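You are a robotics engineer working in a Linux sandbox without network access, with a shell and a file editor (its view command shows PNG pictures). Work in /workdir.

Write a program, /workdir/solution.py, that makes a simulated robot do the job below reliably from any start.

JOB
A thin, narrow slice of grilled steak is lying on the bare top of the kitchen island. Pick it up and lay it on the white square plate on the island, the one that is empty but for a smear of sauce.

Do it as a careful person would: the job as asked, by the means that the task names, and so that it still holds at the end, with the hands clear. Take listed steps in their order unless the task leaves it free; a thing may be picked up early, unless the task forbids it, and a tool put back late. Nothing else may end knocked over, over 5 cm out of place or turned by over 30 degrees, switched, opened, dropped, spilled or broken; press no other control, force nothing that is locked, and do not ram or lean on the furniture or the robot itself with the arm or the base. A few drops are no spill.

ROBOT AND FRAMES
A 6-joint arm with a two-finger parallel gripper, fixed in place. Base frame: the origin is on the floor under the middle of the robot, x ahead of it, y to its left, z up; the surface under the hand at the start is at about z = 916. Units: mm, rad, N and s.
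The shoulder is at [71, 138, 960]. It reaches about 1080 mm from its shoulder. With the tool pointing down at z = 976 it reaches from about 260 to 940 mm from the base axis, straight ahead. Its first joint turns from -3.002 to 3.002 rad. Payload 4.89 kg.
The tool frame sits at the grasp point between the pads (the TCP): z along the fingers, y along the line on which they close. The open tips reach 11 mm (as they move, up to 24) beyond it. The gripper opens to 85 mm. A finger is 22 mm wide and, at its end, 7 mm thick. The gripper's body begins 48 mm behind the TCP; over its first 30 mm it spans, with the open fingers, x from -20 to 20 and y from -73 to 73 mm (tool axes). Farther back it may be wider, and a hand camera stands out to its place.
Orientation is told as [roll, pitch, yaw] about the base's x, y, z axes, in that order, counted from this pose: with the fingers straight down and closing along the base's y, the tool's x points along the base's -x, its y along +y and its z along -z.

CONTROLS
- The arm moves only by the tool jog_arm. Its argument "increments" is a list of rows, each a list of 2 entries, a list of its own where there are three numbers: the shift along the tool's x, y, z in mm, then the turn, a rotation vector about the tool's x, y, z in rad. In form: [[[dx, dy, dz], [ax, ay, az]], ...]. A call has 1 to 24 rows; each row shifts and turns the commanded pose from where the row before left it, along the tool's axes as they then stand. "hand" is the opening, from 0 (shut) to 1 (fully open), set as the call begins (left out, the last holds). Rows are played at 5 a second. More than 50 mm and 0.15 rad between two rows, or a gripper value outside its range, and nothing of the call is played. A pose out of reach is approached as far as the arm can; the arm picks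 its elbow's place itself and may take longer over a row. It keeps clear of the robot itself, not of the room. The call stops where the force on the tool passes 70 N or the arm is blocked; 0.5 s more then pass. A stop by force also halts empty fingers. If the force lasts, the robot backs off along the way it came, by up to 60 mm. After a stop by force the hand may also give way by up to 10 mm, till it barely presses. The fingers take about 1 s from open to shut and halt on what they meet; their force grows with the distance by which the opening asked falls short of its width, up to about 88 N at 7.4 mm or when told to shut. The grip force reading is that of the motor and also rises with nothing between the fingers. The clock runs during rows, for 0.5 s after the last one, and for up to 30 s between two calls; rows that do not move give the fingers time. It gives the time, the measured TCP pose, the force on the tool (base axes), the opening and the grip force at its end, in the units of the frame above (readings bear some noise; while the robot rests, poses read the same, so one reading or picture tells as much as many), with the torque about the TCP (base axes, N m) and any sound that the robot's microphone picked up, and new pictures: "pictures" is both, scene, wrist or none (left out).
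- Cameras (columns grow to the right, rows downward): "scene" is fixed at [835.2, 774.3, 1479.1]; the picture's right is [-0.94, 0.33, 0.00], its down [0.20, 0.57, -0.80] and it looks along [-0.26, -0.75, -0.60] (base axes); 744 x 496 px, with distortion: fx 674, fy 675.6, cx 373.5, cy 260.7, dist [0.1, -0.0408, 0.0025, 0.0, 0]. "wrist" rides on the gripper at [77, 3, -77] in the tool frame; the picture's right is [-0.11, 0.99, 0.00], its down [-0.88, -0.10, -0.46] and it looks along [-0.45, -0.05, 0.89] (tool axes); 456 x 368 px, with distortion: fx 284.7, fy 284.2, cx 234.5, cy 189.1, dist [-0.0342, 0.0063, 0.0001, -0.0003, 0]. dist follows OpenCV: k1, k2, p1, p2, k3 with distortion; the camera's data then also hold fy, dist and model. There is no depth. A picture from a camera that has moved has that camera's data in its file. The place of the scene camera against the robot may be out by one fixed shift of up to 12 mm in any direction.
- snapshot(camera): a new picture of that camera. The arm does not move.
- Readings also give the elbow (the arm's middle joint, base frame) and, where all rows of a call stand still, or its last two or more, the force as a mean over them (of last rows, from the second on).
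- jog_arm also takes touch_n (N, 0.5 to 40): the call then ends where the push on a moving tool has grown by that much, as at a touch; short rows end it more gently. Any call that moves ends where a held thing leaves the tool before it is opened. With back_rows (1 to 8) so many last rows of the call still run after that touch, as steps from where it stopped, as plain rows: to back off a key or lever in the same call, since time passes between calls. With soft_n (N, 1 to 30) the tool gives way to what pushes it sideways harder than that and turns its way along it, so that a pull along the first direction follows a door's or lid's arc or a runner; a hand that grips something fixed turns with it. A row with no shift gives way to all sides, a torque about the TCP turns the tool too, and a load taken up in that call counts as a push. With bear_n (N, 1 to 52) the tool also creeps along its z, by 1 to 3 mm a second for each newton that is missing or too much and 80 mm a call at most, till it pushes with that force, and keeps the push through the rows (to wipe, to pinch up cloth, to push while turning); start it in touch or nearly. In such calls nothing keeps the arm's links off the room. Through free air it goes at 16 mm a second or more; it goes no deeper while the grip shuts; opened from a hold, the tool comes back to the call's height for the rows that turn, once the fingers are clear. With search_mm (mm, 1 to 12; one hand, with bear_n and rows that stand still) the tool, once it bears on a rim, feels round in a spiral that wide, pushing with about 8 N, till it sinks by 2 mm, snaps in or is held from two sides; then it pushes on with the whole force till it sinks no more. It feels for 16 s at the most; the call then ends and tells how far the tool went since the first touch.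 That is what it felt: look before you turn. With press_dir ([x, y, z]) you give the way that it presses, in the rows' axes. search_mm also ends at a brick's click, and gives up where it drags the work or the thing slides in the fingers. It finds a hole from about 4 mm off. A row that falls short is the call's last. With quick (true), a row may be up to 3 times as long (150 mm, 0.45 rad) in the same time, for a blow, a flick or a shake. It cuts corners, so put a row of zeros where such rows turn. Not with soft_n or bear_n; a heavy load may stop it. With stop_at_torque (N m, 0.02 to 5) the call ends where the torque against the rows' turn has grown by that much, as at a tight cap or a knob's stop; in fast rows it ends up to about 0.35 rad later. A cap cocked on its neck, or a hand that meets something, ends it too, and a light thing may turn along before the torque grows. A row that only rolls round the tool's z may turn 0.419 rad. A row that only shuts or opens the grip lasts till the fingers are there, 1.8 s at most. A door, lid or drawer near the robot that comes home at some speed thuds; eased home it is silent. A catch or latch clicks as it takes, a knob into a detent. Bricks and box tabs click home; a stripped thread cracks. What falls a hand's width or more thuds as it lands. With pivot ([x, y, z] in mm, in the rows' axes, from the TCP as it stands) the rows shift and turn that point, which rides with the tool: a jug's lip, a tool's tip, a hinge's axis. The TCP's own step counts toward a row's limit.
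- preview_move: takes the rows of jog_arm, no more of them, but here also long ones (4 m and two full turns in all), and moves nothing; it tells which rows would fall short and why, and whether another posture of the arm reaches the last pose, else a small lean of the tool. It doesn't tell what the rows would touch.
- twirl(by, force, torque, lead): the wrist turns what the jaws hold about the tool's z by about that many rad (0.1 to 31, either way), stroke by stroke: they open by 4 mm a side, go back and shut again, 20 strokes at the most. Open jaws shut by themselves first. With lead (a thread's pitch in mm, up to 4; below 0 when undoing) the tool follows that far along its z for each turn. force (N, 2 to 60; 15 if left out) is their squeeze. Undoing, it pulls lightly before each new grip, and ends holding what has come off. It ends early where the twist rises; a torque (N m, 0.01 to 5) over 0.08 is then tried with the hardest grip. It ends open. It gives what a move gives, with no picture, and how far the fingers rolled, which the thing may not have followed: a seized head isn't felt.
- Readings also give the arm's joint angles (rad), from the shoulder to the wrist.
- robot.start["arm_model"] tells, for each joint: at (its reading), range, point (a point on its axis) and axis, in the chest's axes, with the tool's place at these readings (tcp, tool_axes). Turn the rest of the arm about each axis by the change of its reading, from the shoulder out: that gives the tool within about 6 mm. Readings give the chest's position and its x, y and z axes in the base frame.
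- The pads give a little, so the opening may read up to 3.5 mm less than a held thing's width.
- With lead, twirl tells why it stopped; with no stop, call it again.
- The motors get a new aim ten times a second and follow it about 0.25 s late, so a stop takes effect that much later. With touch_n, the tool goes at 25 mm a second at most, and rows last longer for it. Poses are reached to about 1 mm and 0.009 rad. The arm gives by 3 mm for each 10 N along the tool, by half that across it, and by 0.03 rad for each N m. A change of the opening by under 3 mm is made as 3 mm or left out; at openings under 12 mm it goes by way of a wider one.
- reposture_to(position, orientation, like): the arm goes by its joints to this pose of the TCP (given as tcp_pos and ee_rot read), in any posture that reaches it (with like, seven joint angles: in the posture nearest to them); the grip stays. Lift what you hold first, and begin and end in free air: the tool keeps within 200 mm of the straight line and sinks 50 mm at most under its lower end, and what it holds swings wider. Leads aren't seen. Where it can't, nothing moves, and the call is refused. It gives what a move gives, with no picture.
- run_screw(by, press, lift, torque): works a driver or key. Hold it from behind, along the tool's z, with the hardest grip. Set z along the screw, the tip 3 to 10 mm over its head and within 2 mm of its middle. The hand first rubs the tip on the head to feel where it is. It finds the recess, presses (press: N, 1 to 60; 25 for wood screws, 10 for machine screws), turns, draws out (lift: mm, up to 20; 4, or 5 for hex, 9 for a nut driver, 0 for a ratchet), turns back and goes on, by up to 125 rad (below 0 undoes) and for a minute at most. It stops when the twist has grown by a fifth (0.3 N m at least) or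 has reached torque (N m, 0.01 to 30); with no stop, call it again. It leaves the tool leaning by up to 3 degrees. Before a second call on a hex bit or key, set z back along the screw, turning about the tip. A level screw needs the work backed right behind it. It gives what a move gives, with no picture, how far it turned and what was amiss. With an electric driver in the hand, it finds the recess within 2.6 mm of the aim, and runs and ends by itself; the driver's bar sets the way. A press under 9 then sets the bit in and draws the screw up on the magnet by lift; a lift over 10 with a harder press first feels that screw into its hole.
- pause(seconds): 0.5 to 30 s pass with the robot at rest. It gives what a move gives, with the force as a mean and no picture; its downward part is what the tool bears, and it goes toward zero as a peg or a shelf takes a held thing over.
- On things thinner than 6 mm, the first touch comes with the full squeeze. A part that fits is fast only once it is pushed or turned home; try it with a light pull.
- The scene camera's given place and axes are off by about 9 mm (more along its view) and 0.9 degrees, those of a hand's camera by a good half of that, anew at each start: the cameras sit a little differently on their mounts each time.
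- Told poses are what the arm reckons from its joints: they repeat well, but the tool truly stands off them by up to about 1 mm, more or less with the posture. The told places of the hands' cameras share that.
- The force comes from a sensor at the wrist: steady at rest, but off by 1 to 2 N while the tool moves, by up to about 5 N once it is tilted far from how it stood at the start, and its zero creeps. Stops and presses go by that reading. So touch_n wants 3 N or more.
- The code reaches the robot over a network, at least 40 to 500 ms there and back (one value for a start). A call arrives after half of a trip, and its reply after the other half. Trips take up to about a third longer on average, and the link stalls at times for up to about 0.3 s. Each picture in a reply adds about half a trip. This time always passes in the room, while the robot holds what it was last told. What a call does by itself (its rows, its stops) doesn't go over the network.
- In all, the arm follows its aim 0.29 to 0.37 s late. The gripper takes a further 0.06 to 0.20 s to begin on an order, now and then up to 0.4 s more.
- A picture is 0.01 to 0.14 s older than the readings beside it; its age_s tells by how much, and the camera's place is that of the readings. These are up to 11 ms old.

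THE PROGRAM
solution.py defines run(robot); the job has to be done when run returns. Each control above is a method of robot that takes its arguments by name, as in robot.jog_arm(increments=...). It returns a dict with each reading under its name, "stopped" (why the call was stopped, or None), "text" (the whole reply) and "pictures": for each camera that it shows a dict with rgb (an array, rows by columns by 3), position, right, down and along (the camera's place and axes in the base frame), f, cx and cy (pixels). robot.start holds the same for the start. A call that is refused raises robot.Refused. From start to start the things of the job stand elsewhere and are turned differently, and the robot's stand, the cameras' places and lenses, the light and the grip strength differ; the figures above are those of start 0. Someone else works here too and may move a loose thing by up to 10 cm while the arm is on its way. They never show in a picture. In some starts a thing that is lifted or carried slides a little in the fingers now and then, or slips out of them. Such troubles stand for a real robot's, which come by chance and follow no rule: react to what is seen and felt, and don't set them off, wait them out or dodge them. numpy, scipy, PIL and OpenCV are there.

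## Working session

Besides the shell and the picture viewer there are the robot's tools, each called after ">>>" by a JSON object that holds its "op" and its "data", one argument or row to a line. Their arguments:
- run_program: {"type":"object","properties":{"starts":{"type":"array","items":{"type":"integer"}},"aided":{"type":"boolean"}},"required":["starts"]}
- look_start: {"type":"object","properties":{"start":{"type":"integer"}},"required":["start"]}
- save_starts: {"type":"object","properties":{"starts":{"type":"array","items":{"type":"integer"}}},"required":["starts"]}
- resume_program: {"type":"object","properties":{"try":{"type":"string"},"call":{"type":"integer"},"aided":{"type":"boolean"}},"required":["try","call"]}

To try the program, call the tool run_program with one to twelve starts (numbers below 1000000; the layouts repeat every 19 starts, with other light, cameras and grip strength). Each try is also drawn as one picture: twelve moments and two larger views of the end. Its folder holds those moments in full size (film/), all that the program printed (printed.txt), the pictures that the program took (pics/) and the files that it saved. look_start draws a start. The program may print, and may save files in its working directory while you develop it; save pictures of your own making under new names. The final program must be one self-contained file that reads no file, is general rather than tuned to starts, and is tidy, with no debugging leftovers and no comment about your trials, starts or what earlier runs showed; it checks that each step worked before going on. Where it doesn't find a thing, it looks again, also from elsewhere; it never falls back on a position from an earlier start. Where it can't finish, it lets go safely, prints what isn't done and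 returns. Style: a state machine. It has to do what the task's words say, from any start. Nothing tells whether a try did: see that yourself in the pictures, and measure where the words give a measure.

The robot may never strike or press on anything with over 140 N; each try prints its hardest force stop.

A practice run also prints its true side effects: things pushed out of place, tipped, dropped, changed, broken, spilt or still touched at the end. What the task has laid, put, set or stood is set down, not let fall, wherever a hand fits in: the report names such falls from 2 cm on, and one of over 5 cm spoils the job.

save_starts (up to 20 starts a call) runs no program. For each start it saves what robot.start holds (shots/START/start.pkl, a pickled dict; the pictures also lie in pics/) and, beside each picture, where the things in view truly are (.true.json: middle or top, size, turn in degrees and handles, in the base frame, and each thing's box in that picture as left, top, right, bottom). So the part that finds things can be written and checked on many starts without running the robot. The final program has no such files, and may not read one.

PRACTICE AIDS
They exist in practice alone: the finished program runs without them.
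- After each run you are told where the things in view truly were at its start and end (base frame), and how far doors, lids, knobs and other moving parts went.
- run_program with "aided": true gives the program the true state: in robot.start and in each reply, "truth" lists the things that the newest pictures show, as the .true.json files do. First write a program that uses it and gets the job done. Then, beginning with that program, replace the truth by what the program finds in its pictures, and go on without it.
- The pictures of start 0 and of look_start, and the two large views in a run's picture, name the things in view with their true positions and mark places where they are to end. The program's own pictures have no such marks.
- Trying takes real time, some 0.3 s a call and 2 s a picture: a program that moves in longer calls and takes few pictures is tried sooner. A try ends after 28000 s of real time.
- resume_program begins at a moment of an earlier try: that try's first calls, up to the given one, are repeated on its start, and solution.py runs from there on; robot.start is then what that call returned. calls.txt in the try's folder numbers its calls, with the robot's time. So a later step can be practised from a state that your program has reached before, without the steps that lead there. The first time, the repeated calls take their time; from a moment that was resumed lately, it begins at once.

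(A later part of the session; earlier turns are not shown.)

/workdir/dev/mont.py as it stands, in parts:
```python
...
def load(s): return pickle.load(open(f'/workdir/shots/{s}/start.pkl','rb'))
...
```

View /workdir/dev/scene0.png

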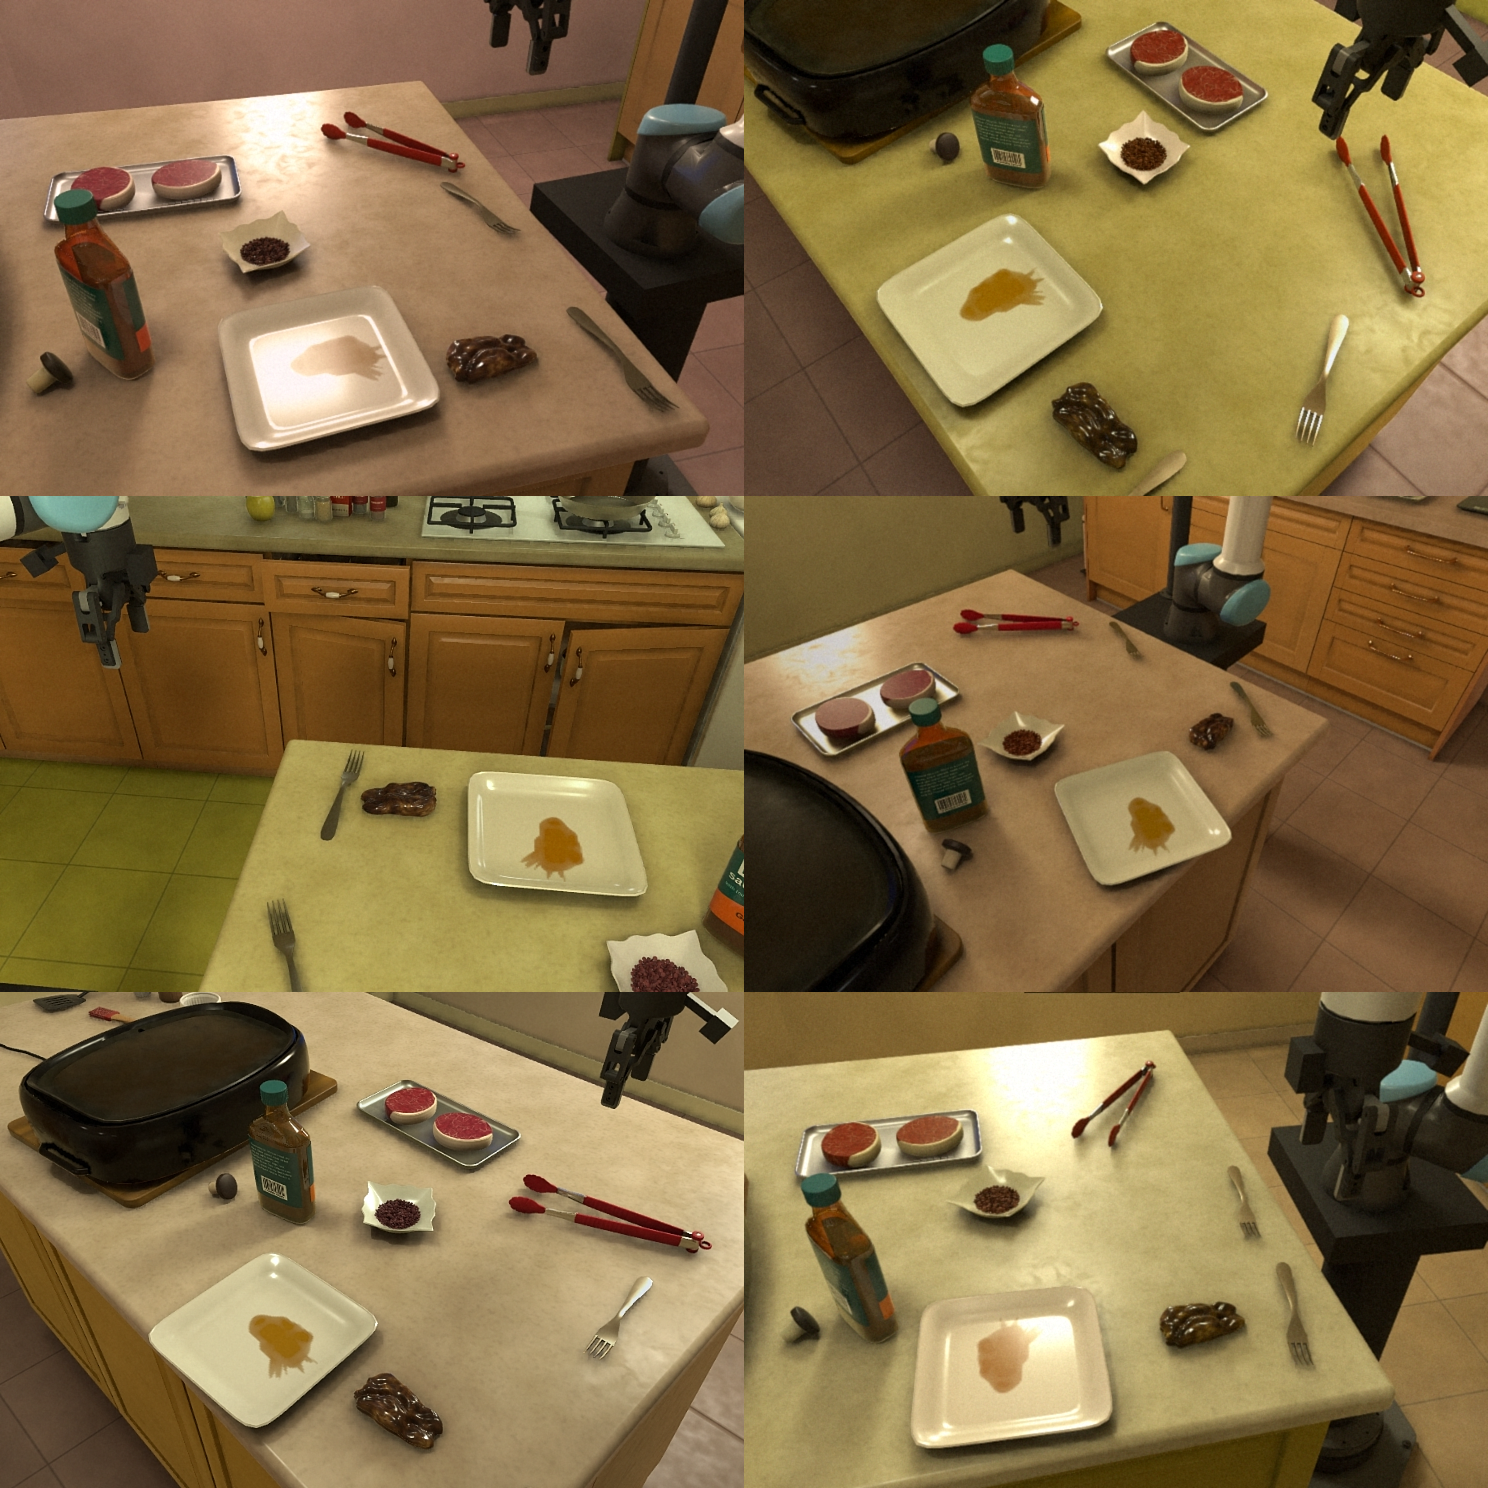

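View /workdir/dev/scene1.png

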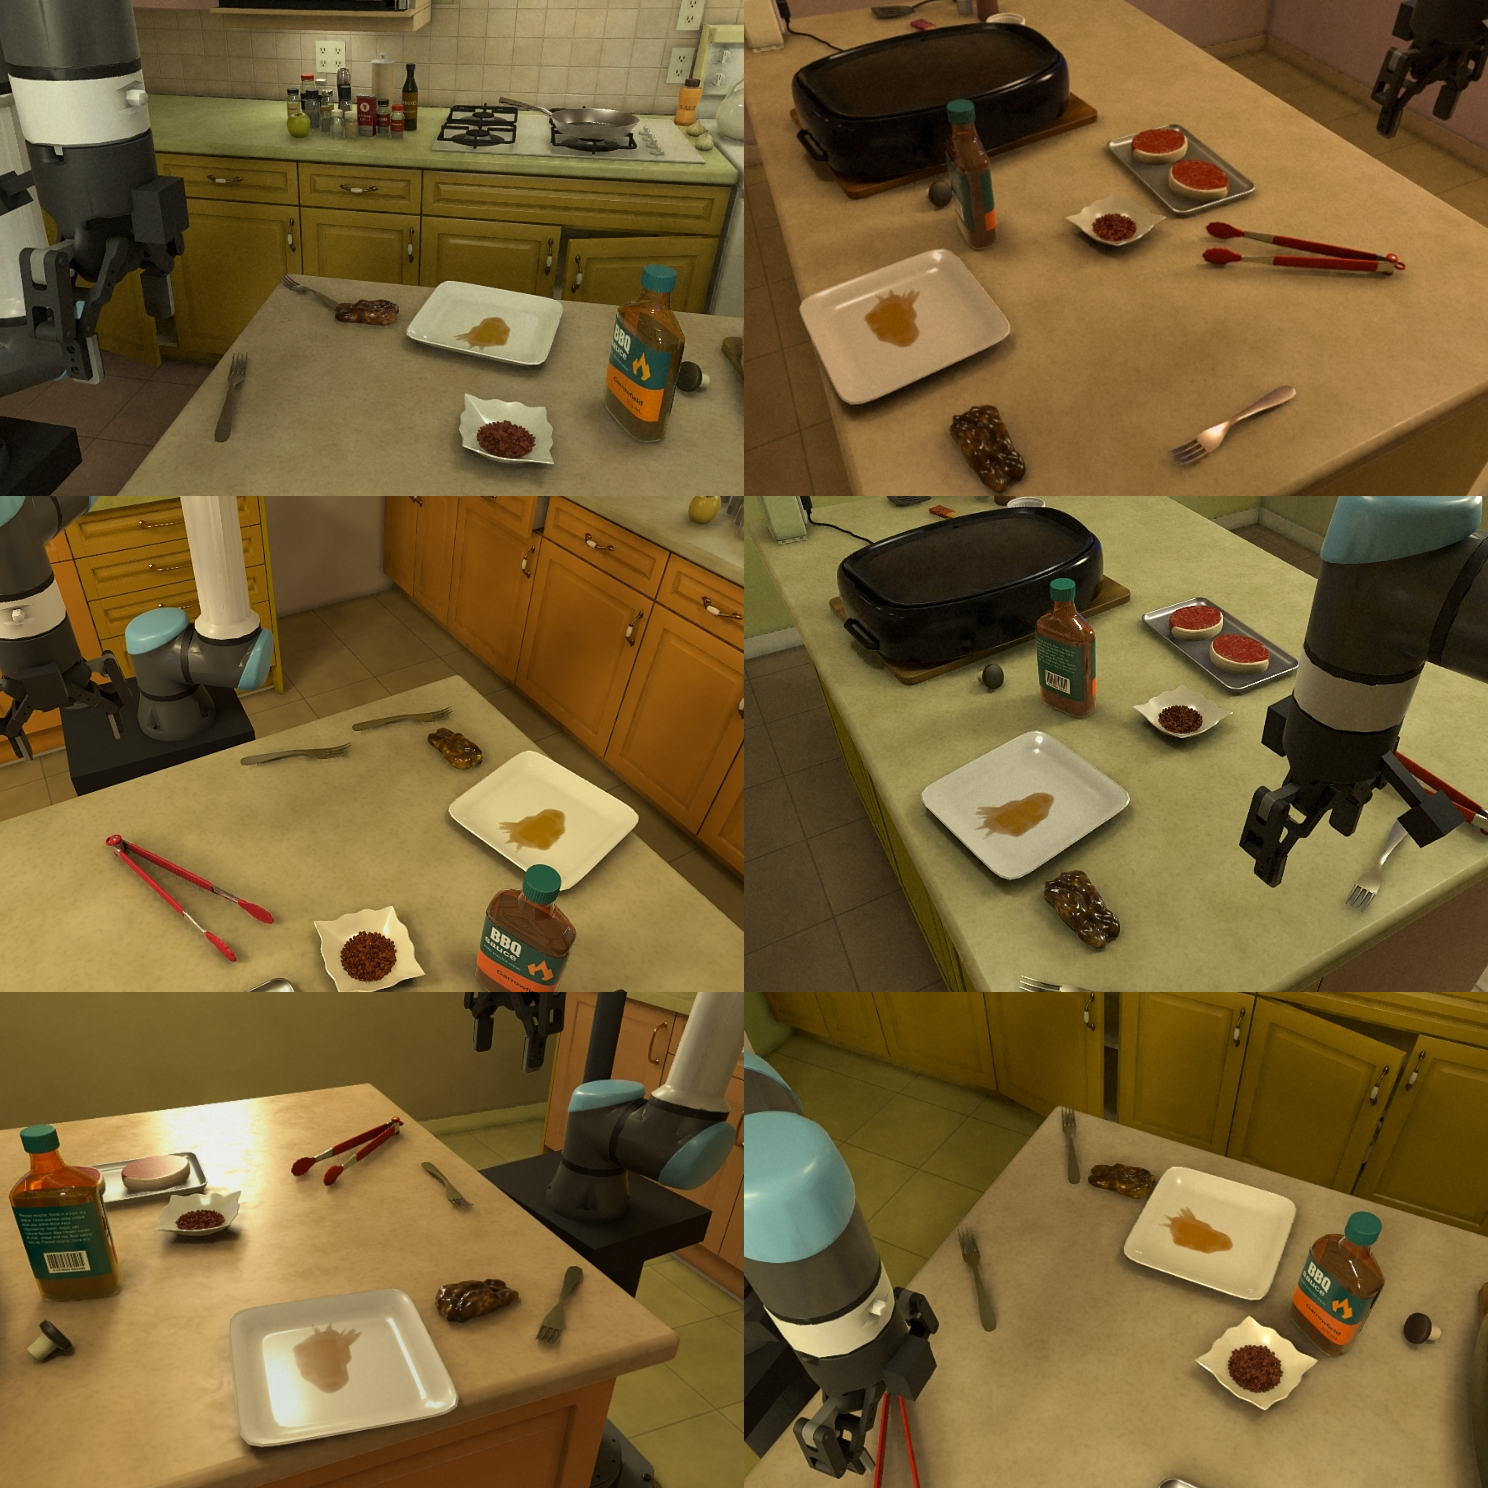

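View /workdir/dev/scene2.png

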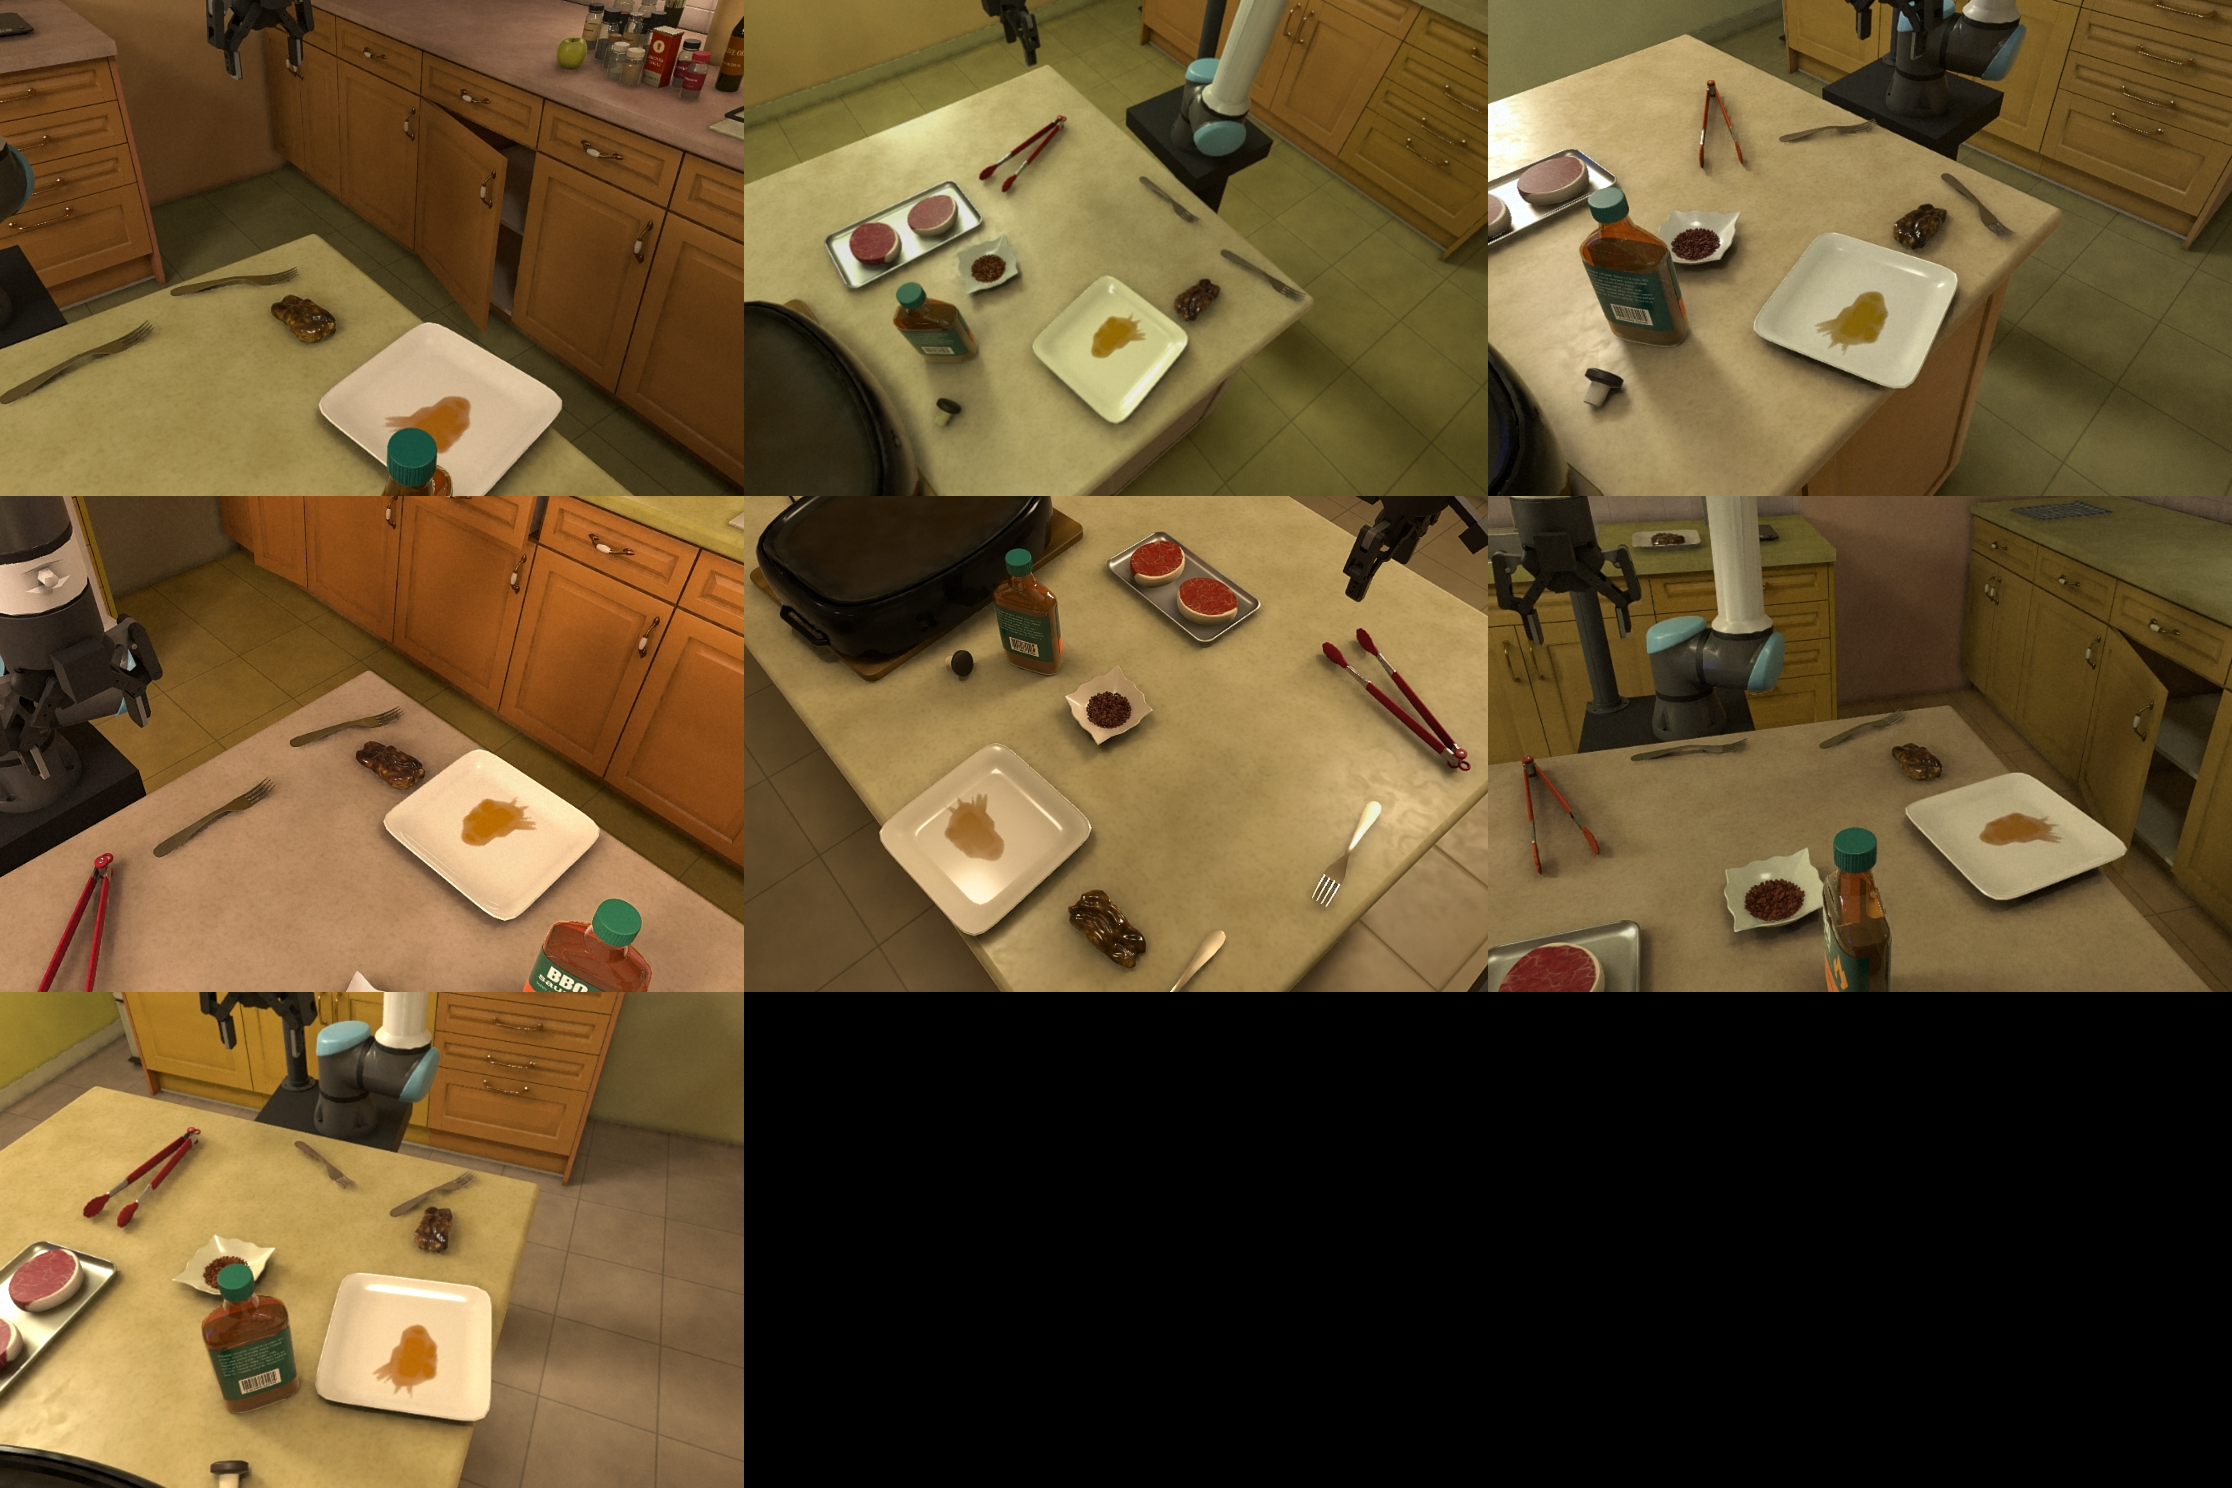

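View /workdir/dev/wrist.png

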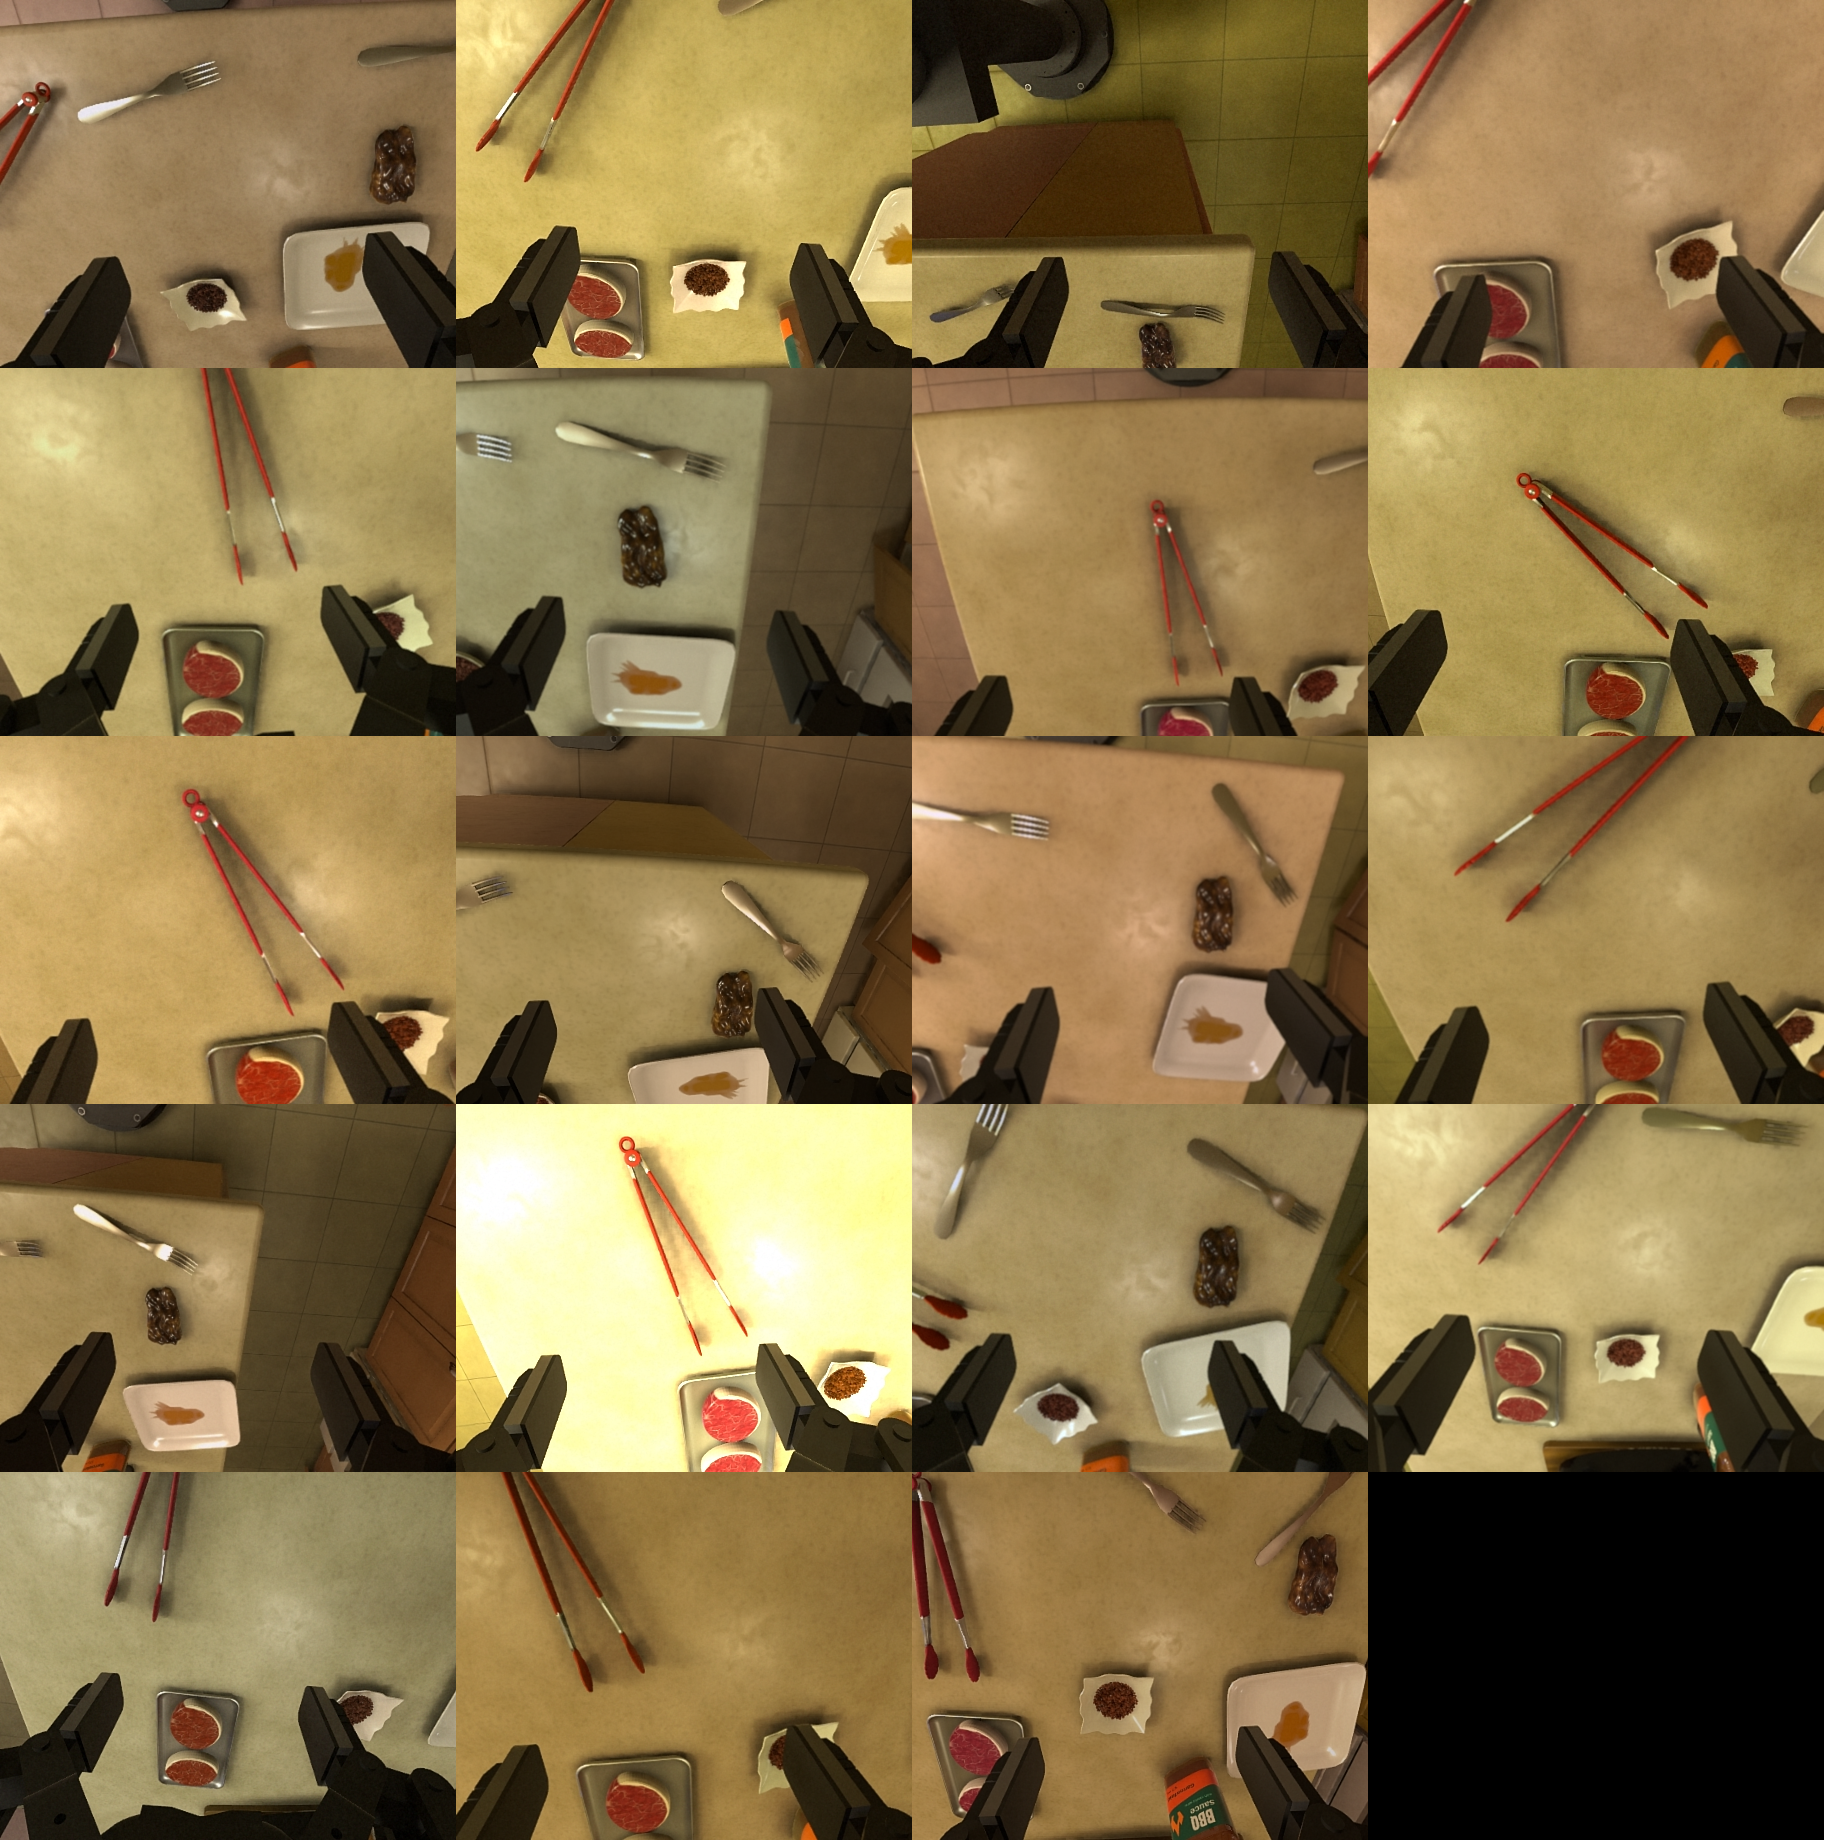

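```bash
cd /workdir; python -c "
import json,pickle,numpy as np
for s in range(19):
    d=pickle.load(open(f'shots/{s}/start.pkl','rb'))
    print('==',s,d['tcp_pos'],d['ee_rot'],d['pictures']['scene']['position'],d['pictures']['scene']['f'],d['pictures']['wrist']['position'],d['pictures']['wrist']['f'])
    T={}
    for c in ('scene','wrist'):
        for t in json.load(open(f'shots/{s}/pics/000_{c}.true.json'))['things']:
            T.setdefault((t['name'],tuple(t['centre'])),[t,''])[1]+=c[0]
    for (n,c),(t,v) in T.items():
        print('  ',v,n,c,t.get('size'),t.get('yaw'),t.get('foot_top_z',t.get('top_z')),t.get('corners',''))
"
```

```text
== 0 [429.1, 105.1, 1200.6] [0.0, -0.002, 0.0] [ 835.2  774.3 1479.1] 674.0 [ 352.5  108.2 1277.5] 284.7
   sw small grilled steak (531.0, 301.0, 925.0) None None 938.0 [[575.0, 320.0, 927.0], [475.0, 314.0, 920.0], [482.0, 280.0, 921.0], [572.0, 281.0, 930.0]]
   sw square plate (712.0, 255.0, 928.0) [213.0, 213.0, 25.0] 0.0 [916.0, 941.0] 
   sw fork (400.0, -1.0, 923.0) [183.0, 25.0, 14.0] 101.0 [916.0, 930.0] 
   sw fork (388.0, 338.0, 923.0) [183.0, 25.0, 14.0] 91.0 [916.0, 930.0] 
   sw leaf dish (731.0, 18.0, 931.0) [153.0, 135.0, 31.0] 59.0 [916.0, 947.0] 
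   sw tongs (470.0, -219.0, 931.0) [269.0, 45.0, 30.0] -55.0 [916.0, 946.0] 
== 1 [494.7, 94.2, 1184.8] [0.0, 0.002, 0.002] [ 240.3  606.8 1640.5] 661.8 [ 413.7   93.2 1261.1] 315.6
   sw small grilled steak (487.0, 443.0, 926.0) None None 939.0 [[529.0, 466.0, 928.0], [430.0, 450.0, 920.0], [440.0, 417.0, 921.0], [529.0, 427.0, 930.0]]
   sw square plate (685.0, 453.0, 929.0) [213.0, 213.0, 25.0] 92.0 [916.0, 941.0] 
   sw tongs (497.0, -46.0, 931.0) [269.0, 45.0, 30.0] -35.0 [916.0, 946.0] 
   sw fork (370.0, 194.0, 923.0) [183.0, 25.0, 14.0] 117.0 [916.0, 930.0] 
   sw leaf dish (773.0, 138.0, 932.0) [153.0, 135.0, 31.0] -38.0 [916.0, 947.0] 
   sw bottle cap (859.0, 301.0, 1118.0) [35.0, 35.0, 20.0] 38.0 [1108.0, 1128.0] 
   sw raw steak (817.0, -36.0, 931.0) None None 942.0 [[808.0, 10.0, 931.0], [764.0, -52.0, 931.0], [829.0, -79.0, 931.0], [869.0, -26.0, 931.0]]
== 2 [162.4, 405.4, 1135.9] [0.001, 0.0, 0.0] [ 553.3 -303.9 1547.7] 668.4 [  80.9  404.6 1215.6] 285.6
   sw small grilled steak (518.0, 390.0, 916.0) None None 929.0 [[561.0, 412.0, 918.0], [461.0, 400.0, 910.0], [470.0, 366.0, 911.0], [559.0, 373.0, 920.0]]
   sw square plate (713.0, 341.0, 919.0) [213.0, 213.0, 25.0] 90.0 [906.0, 931.0] 
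   sw fork (432.0, 399.0, 913.0) [183.0, 25.0, 14.0] 83.0 [906.0, 920.0] 
   sw fork (417.0, 110.0, 913.0) [183.0, 25.0, 14.0] 113.0 [906.0, 920.0] 
== 3 [560.4, -6.3, 1190.4] [0.0, 0.0, 0.0] [1136.1  714.7 1526.6] 522.7 [ 479.   -11.5 1267. ] 321.0
   sw small grilled steak (497.0, 355.0, 916.0) None None 929.0 [[540.0, 377.0, 918.0], [440.0, 366.0, 911.0], [449.0, 332.0, 912.0], [538.0, 338.0, 921.0]]
   sw square plate (736.0, 391.0, 919.0) [213.0, 213.0, 25.0] -115.0 [906.0, 932.0] 
   sw tongs (505.0, -187.0, 921.0) [269.0, 45.0, 30.0] -49.0 [906.0, 936.0] 
   sw fork (361.0, 26.0, 914.0) [183.0, 25.0, 14.0] 62.0 [906.0, 921.0] 
   sw leaf dish (748.0, 136.0, 922.0) [153.0, 135.0, 31.0] -28.0 [906.0, 937.0] 
   sw raw steak (800.0, -140.0, 921.0) None None 932.0 [[794.0, -94.0, 921.0], [747.0, -154.0, 921.0], [810.0, -184.0, 921.0], [853.0, -133.0, 921.0]]
   sw bottle cap (919.0, 186.0, 1108.0) [35.0, 35.0, 20.0] -20.0 [1098.0, 1118.0] 
   sw steel meat tray (861.0, -141.0, 913.0) [264.0, 160.0, 14.0] -1.0 [906.0, 920.0] 
== 4 [544.9, -139.0, 1123.4] [0.0, 0.0, 0.0] [ 297.5  687.  1569.3] 655.2 [ 468.3 -133.  1203.5] 267.7
   sw small grilled steak (553.0, 342.0, 922.0) None None 935.0 [[599.0, 359.0, 924.0], [498.0, 357.0, 916.0], [504.0, 323.0, 917.0], [593.0, 320.0, 926.0]]
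   sw square plate (744.0, 360.0, 925.0) [213.0, 213.0, 25.0] -2.0 [912.0, 937.0] 
   sw tongs (514.0, -102.0, 927.0) [269.0, 45.0, 30.0] 11.0 [912.0, 942.0] 
   sw fork (416.0, 46.0, 919.0) [183.0, 25.0, 14.0] 91.0 [912.0, 926.0] 
   sw raw steak (809.0, -180.0, 927.0) None None 938.0 [[807.0, -133.0, 927.0], [754.0, -188.0, 927.0], [814.0, -224.0, 927.0], [862.0, -178.0, 927.0]]
   sw leaf dish (759.0, 68.0, 928.0) [153.0, 135.0, 31.0] -13.0 [912.0, 943.0] 
   sw steel meat tray (870.0, -187.0, 919.0) [287.0, 148.0, 14.0] -7.0 [912.0, 927.0] 
   sw raw steak (933.0, -193.0, 927.0) None None 938.0 [[914.0, -143.0, 927.0], [894.0, -222.0, 927.0], [949.0, -244.0, 925.0], [972.0, -168.0, 927.0]]
== 5 [365.1, 423.3, 1176.5] [0.0, 0.002, 0.002] [ 646.5  933.2 1554.3] 688.7 [ 285.1  425.3 1258.4] 320.3
   sw small grilled steak (468.0, 392.0, 927.0) None None 940.0 [[509.0, 417.0, 929.0], [410.0, 397.0, 921.0], [422.0, 365.0, 922.0], [510.0, 378.0, 931.0]]
   sw square plate (694.0, 423.0, 930.0) [213.0, 213.0, 25.0] 90.0 [917.0, 942.0] 
   sw fork (345.0, 386.0, 924.0) [183.0, 25.0, 14.0] 79.0 [917.0, 931.0] 
   sw fork (345.0, 158.0, 924.0) [183.0, 25.0, 14.0] 84.0 [917.0, 931.0] 
== 6 [524.7, -197.4, 1207.8] [0.0, 0.0, 0.0] [ 805.6 -578.6 1484.2] 668.4 [ 440.7 -200.3 1286.4] 304.3
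   sw small grilled steak (564.0, 369.0, 924.0) None None 937.0 [[606.0, 392.0, 926.0], [507.0, 375.0, 923.0], [518.0, 343.0, 919.0], [607.0, 353.0, 928.0]]
   sw square plate (755.0, 375.0, 927.0) [213.0, 213.0, 25.0] 81.0 [914.0, 939.0] 
   sw tongs (642.0, -116.0, 929.0) [269.0, 45.0, 30.0] 15.0 [914.0, 944.0] 
   sw fork (438.0, 112.0, 921.0) [183.0, 25.0, 14.0] 107.0 [914.0, 928.0] 
== 7 [519.2, -170.6, 1162.6] [0.0, 0.0, 0.0] [  62.1  504.3 1554.6] 675.9 [ 444.9 -169.2 1238.3] 290.9
   sw small grilled steak (511.0, 391.0, 918.0) None None 931.0 [[555.0, 413.0, 920.0], [455.0, 401.0, 912.0], [464.0, 368.0, 913.0], [553.0, 374.0, 922.0]]
   sw square plate (728.0, 417.0, 921.0) [213.0, 213.0, 25.0] -175.0 [908.0, 933.0] 
   sw tongs (585.0, -109.0, 923.0) [269.0, 45.0, 30.0] 50.0 [908.0, 938.0] 
   sw raw steak (819.0, -101.0, 923.0) None None 934.0 [[813.0, -55.0, 923.0], [766.0, -115.0, 923.0], [829.0, -145.0, 923.0], [872.0, -94.0, 923.0]]
   sw fork (407.0, 135.0, 915.0) [183.0, 25.0, 14.0] 96.0 [908.0, 922.0] 
   sw leaf dish (777.0, 81.0, 924.0) [153.0, 135.0, 31.0] 63.0 [908.0, 939.0] 
   sw steel meat tray (881.0, -102.0, 915.0) [250.0, 160.0, 14.0] -1.0 [908.0, 922.0] 
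== 8 [540.4, -150.5, 1169.8] [0.0, -0.002, -0.002] [1200.3  -68.9 1668.8] 664.4 [ 457.8 -147.2 1249.2] 337.4
   sw small grilled steak (499.0, 393.0, 930.0) None None 943.0 [[540.0, 418.0, 932.0], [442.0, 398.0, 924.0], [453.0, 365.0, 925.0], [542.0, 379.0, 934.0]]
   sw square plate (690.0, 431.0, 933.0) [213.0, 213.0, 25.0] 109.0 [920.0, 945.0] 
   sw tongs (595.0, -72.0, 935.0) [269.0, 45.0, 30.0] 30.0 [920.0, 950.0] 
   sw raw steak (848.0, -71.0, 935.0) None None 945.0 [[838.0, -25.0, 935.0], [797.0, -90.0, 935.0], [862.0, -114.0, 935.0], [900.0, -59.0, 935.0]]
   sw fork (403.0, 145.0, 927.0) [183.0, 25.0, 14.0] 75.0 [920.0, 934.0] 
   sw leaf dish (792.0, 102.0, 935.0) [153.0, 135.0, 31.0] 38.0 [920.0, 951.0] 
== 9 [389.7, 199.1, 1145.0] [0.0, -0.002, 0.0] [ 183.4  556.7 1583.9] 688.7 [ 306.8  200.9 1224.3] 306.1
   sw small grilled steak (590.0, 297.0, 928.0) None None 941.0 [[635.0, 315.0, 930.0], [534.0, 312.0, 922.0], [540.0, 278.0, 923.0], [630.0, 276.0, 932.0]]
   sw square plate (768.0, 260.0, 931.0) [213.0, 213.0, 25.0] -84.0 [918.0, 943.0] 
   sw fork (479.0, 341.0, 925.0) [183.0, 25.0, 14.0] 45.0 [918.0, 932.0] 
   sw fork (426.0, -38.0, 925.0) [183.0, 25.0, 14.0] 106.0 [918.0, 932.0] 
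   sw tongs (506.0, -170.0, 933.0) [269.0, 45.0, 30.0] 3.0 [918.0, 948.0] 
== 10 [440.5, 191.1, 1183.1] [0.0, 0.0, 0.0] [ 954.4  831.8 1423.1] 681.3 [ 363.6  185.7 1262.1] 286.8
   sw small grilled steak (529.0, 287.0, 924.0) None None 937.0 [[574.0, 305.0, 926.0], [473.0, 303.0, 918.0], [479.0, 269.0, 919.0], [568.0, 266.0, 928.0]]
   sw square plate (726.0, 318.0, 927.0) [213.0, 213.0, 25.0] 76.0 [914.0, 939.0] 
   sw fork (437.0, 338.0, 921.0) [183.0, 25.0, 14.0] 37.0 [914.0, 928.0] 
   sw fork (385.0, 3.0, 921.0) [183.0, 25.0, 14.0] 79.0 [914.0, 928.0] 
   sw tongs (450.0, -156.0, 929.0) [269.0, 45.0, 30.0] 28.0 [914.0, 944.0] 
== 11 [534.0, -171.3, 1138.1] [-0.002, -0.002, 0.0] [ 803.7 -363.1 1696.4] 675.1 [ 452.2 -166.  1214.1] 288.4
   sw small grilled steak (554.0, 380.0, 927.0) None None 940.0 [[599.0, 398.0, 929.0], [499.0, 393.0, 922.0], [505.0, 359.0, 923.0], [595.0, 359.0, 932.0]]
   sw square plate (714.0, 319.0, 930.0) [213.0, 213.0, 25.0] -3.0 [917.0, 943.0] 
   sw tongs (497.0, -161.0, 932.0) [269.0, 45.0, 30.0] -56.0 [917.0, 947.0] 
   sw raw steak (828.0, -133.0, 933.0) None None 943.0 [[825.0, -86.0, 933.0], [774.0, -143.0, 933.0], [836.0, -177.0, 933.0], [881.0, -129.0, 933.0]]
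   sw fork (427.0, 124.0, 925.0) [183.0, 25.0, 14.0] 129.0 [917.0, 932.0] 
   sw steel meat tray (890.0, -137.0, 925.0) [276.0, 148.0, 14.0] -5.0 [917.0, 932.0] 
== 12 [315.5, 441.7, 1198.9] [0.0, 0.0, 0.0] [1123.7    4.6 1512.5] 655.2 [ 232.6  438.4 1280.6] 272.5
   sw small grilled steak (507.0, 360.0, 915.0) None None 929.0 [[551.0, 381.0, 917.0], [451.0, 371.0, 910.0], [459.0, 337.0, 911.0], [549.0, 342.0, 920.0]]
   sw square plate (742.0, 396.0, 918.0) [213.0, 213.0, 25.0] 99.0 [906.0, 931.0] 
   sw fork (372.0, 327.0, 913.0) [183.0, 25.0, 14.0] 65.0 [906.0, 920.0] 
   sw fork (402.0, 102.0, 913.0) [183.0, 25.0, 14.0] 94.0 [906.0, 920.0] 
== 13 [512.5, -96.2, 1168.3] [0.0, 0.0, 0.0] [ 820.   739.5 1718. ] 456.6 [ 435.1  -93.9 1247.6] 295.3
   sw small grilled steak (457.0, 467.0, 929.0) None None 943.0 [[498.0, 493.0, 931.0], [400.0, 472.0, 924.0], [412.0, 439.0, 925.0], [500.0, 454.0, 934.0]]
   sw square plate (645.0, 458.0, 932.0) [213.0, 213.0, 25.0] 16.0 [920.0, 945.0] 
   sw tongs (543.0, -54.0, 935.0) [269.0, 45.0, 30.0] 24.0 [920.0, 950.0] 
   sw raw steak (809.0, 5.0, 935.0) None None 946.0 [[799.0, 51.0, 935.0], [758.0, -13.0, 935.0], [823.0, -37.0, 935.0], [861.0, 18.0, 935.0]]
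   sw fork (348.0, 228.0, 927.0) [183.0, 25.0, 14.0] 98.0 [920.0, 934.0] 
   sw steel meat tray (871.0, 11.0, 927.0) [287.0, 158.0, 14.0] 5.0 [920.0, 934.0] 
   sw leaf dish (764.0, 189.0, 935.0) [153.0, 135.0, 31.0] 37.0 [920.0, 951.0] 
== 14 [494.1, 236.5, 1160.4] [0.0, -0.001, 0.0] [1128.1  713.1 1519.2] 585.9 [ 415.7  239.7 1241.1] 281.2
   sw small grilled steak (551.0, 358.0, 930.0) None None 943.0 [[594.0, 379.0, 932.0], [494.0, 367.0, 925.0], [503.0, 334.0, 926.0], [592.0, 340.0, 935.0]]
   sw square plate (735.0, 397.0, 933.0) [213.0, 213.0, 25.0] -163.0 [921.0, 946.0] 
   sw fork (445.0, 387.0, 928.0) [183.0, 25.0, 14.0] 66.0 [921.0, 935.0] 
   sw fork (446.0, 71.0, 928.0) [183.0, 25.0, 14.0] 147.0 [921.0, 935.0] 
   sw leaf dish (801.0, 144.0, 936.0) [153.0, 135.0, 31.0] -8.0 [921.0, 952.0] 
   sw tongs (562.0, -81.0, 936.0) [269.0, 45.0, 30.0] 54.0 [921.0, 951.0] 
   sw bottle cap (933.0, 223.0, 1122.0) [35.0, 35.0, 20.0] -61.0 [1112.0, 1132.0] 
== 15 [487.2, -20.6, 1208.8] [0.0, 0.0, 0.0] [ 955.8 -155.1 1639.5] 681.9 [ 413.4  -23.8 1285.3] 273.2
   sw small grilled steak (513.0, 356.0, 919.0) None None 932.0 [[557.0, 377.0, 921.0], [457.0, 367.0, 914.0], [465.0, 334.0, 915.0], [554.0, 338.0, 924.0]]
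   sw square plate (684.0, 363.0, 922.0) [213.0, 213.0, 25.0] -91.0 [910.0, 935.0] 
   sw tongs (497.0, -107.0, 925.0) [269.0, 45.0, 30.0] -43.0 [910.0, 940.0] 
   sw fork (416.0, 118.0, 917.0) [183.0, 25.0, 14.0] 86.0 [910.0, 924.0] 
   sw leaf dish (773.0, 50.0, 925.0) [153.0, 135.0, 31.0] -35.0 [910.0, 941.0] 
   sw raw steak (812.0, -142.0, 925.0) None None 935.0 [[806.0, -95.0, 925.0], [758.0, -155.0, 925.0], [821.0, -186.0, 925.0], [865.0, -135.0, 925.0]]
== 16 [549.5, -165.1, 1179.1] [-0.002, 0.0, 0.0] [ 313.8  483.  1725. ] 668.4 [ 471.2 -165.4 1257.2] 262.3
   sw small grilled steak (528.0, 309.0, 921.0) None None 934.0 [[571.0, 329.0, 923.0], [471.0, 321.0, 915.0], [479.0, 287.0, 916.0], [569.0, 290.0, 925.0]]
   sw square plate (725.0, 340.0, 924.0) [213.0, 213.0, 25.0] -178.0 [911.0, 936.0] 
   sw tongs (488.0, -236.0, 926.0) [269.0, 45.0, 30.0] -16.0 [911.0, 941.0] 
   sw fork (382.0, 5.0, 918.0) [183.0, 25.0, 14.0] 100.0 [911.0, 925.0] 
   sw raw steak (817.0, -195.0, 926.0) None None 937.0 [[812.0, -148.0, 926.0], [763.0, -207.0, 926.0], [825.0, -239.0, 926.0], [870.0, -189.0, 926.0]]
   sw leaf dish (765.0, 81.0, 927.0) [153.0, 135.0, 31.0] -54.0 [911.0, 942.0] 
   sw steel meat tray (878.0, -198.0, 918.0) [259.0, 142.0, 14.0] -3.0 [911.0, 925.0] 
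== 17 [543.0, -98.1, 1189.1] [0.0, 0.0, 0.0] [1363.8   28.7 1479.8] 661.8 [ 466.3  -99.9 1266.9] 311.1
   sw small grilled steak (523.0, 339.0, 927.0) None None 941.0 [[566.0, 361.0, 929.0], [466.0, 348.0, 922.0], [476.0, 314.0, 923.0], [565.0, 322.0, 932.0]]
   sw square plate (733.0, 392.0, 930.0) [213.0, 213.0, 25.0] -78.0 [918.0, 943.0] 
   sw tongs (508.0, -179.0, 933.0) [269.0, 45.0, 30.0] 18.0 [918.0, 948.0] 
   sw fork (387.0, 0.0, 925.0) [183.0, 25.0, 14.0] 86.0 [918.0, 932.0] 
   sw leaf dish (771.0, 79.0, 933.0) [153.0, 135.0, 31.0] -41.0 [918.0, 949.0] 
   sw raw steak (840.0, -148.0, 933.0) None None 944.0 [[833.0, -101.0, 933.0], [788.0, -163.0, 933.0], [851.0, -191.0, 933.0], [893.0, -139.0, 933.0]]
== 18 [545.0, 35.3, 1218.3] [0.0, 0.0, 0.0] [1230.1  350.4 1576.4] 585.8 [ 463.1   34.9 1299.7] 274.3
   sw small grilled steak (532.0, 284.0, 932.0) None None 946.0 [[577.0, 301.0, 934.0], [477.0, 300.0, 927.0], [482.0, 266.0, 928.0], [571.0, 262.0, 937.0]]
   sw square plate (764.0, 287.0, 935.0) [213.0, 213.0, 25.0] -175.0 [923.0, 948.0] 
   sw fork (401.0, 56.0, 930.0) [183.0, 25.0, 14.0] 51.0 [923.0, 937.0] 
   sw leaf dish (703.0, 4.0, 938.0) [153.0, 135.0, 31.0] -51.0 [923.0, 954.0] 
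   sw bottle cap (873.0, 124.0, 1124.0) [35.0, 35.0, 20.0] -55.0 [1114.0, 1134.0] 
   sw tongs (518.0, -207.0, 938.0) [269.0, 45.0, 30.0] -7.0 [923.0, 953.0] 
   sw fork (439.0, 267.0, 930.0) [183.0, 25.0, 14.0] 139.0 [923.0, 937.0] 
   sw barbecue sauce bottle (873.0, 124.0, 1027.0) [94.0, 47.0, 208.0] -55.0 [923.0, 1131.0] 
```

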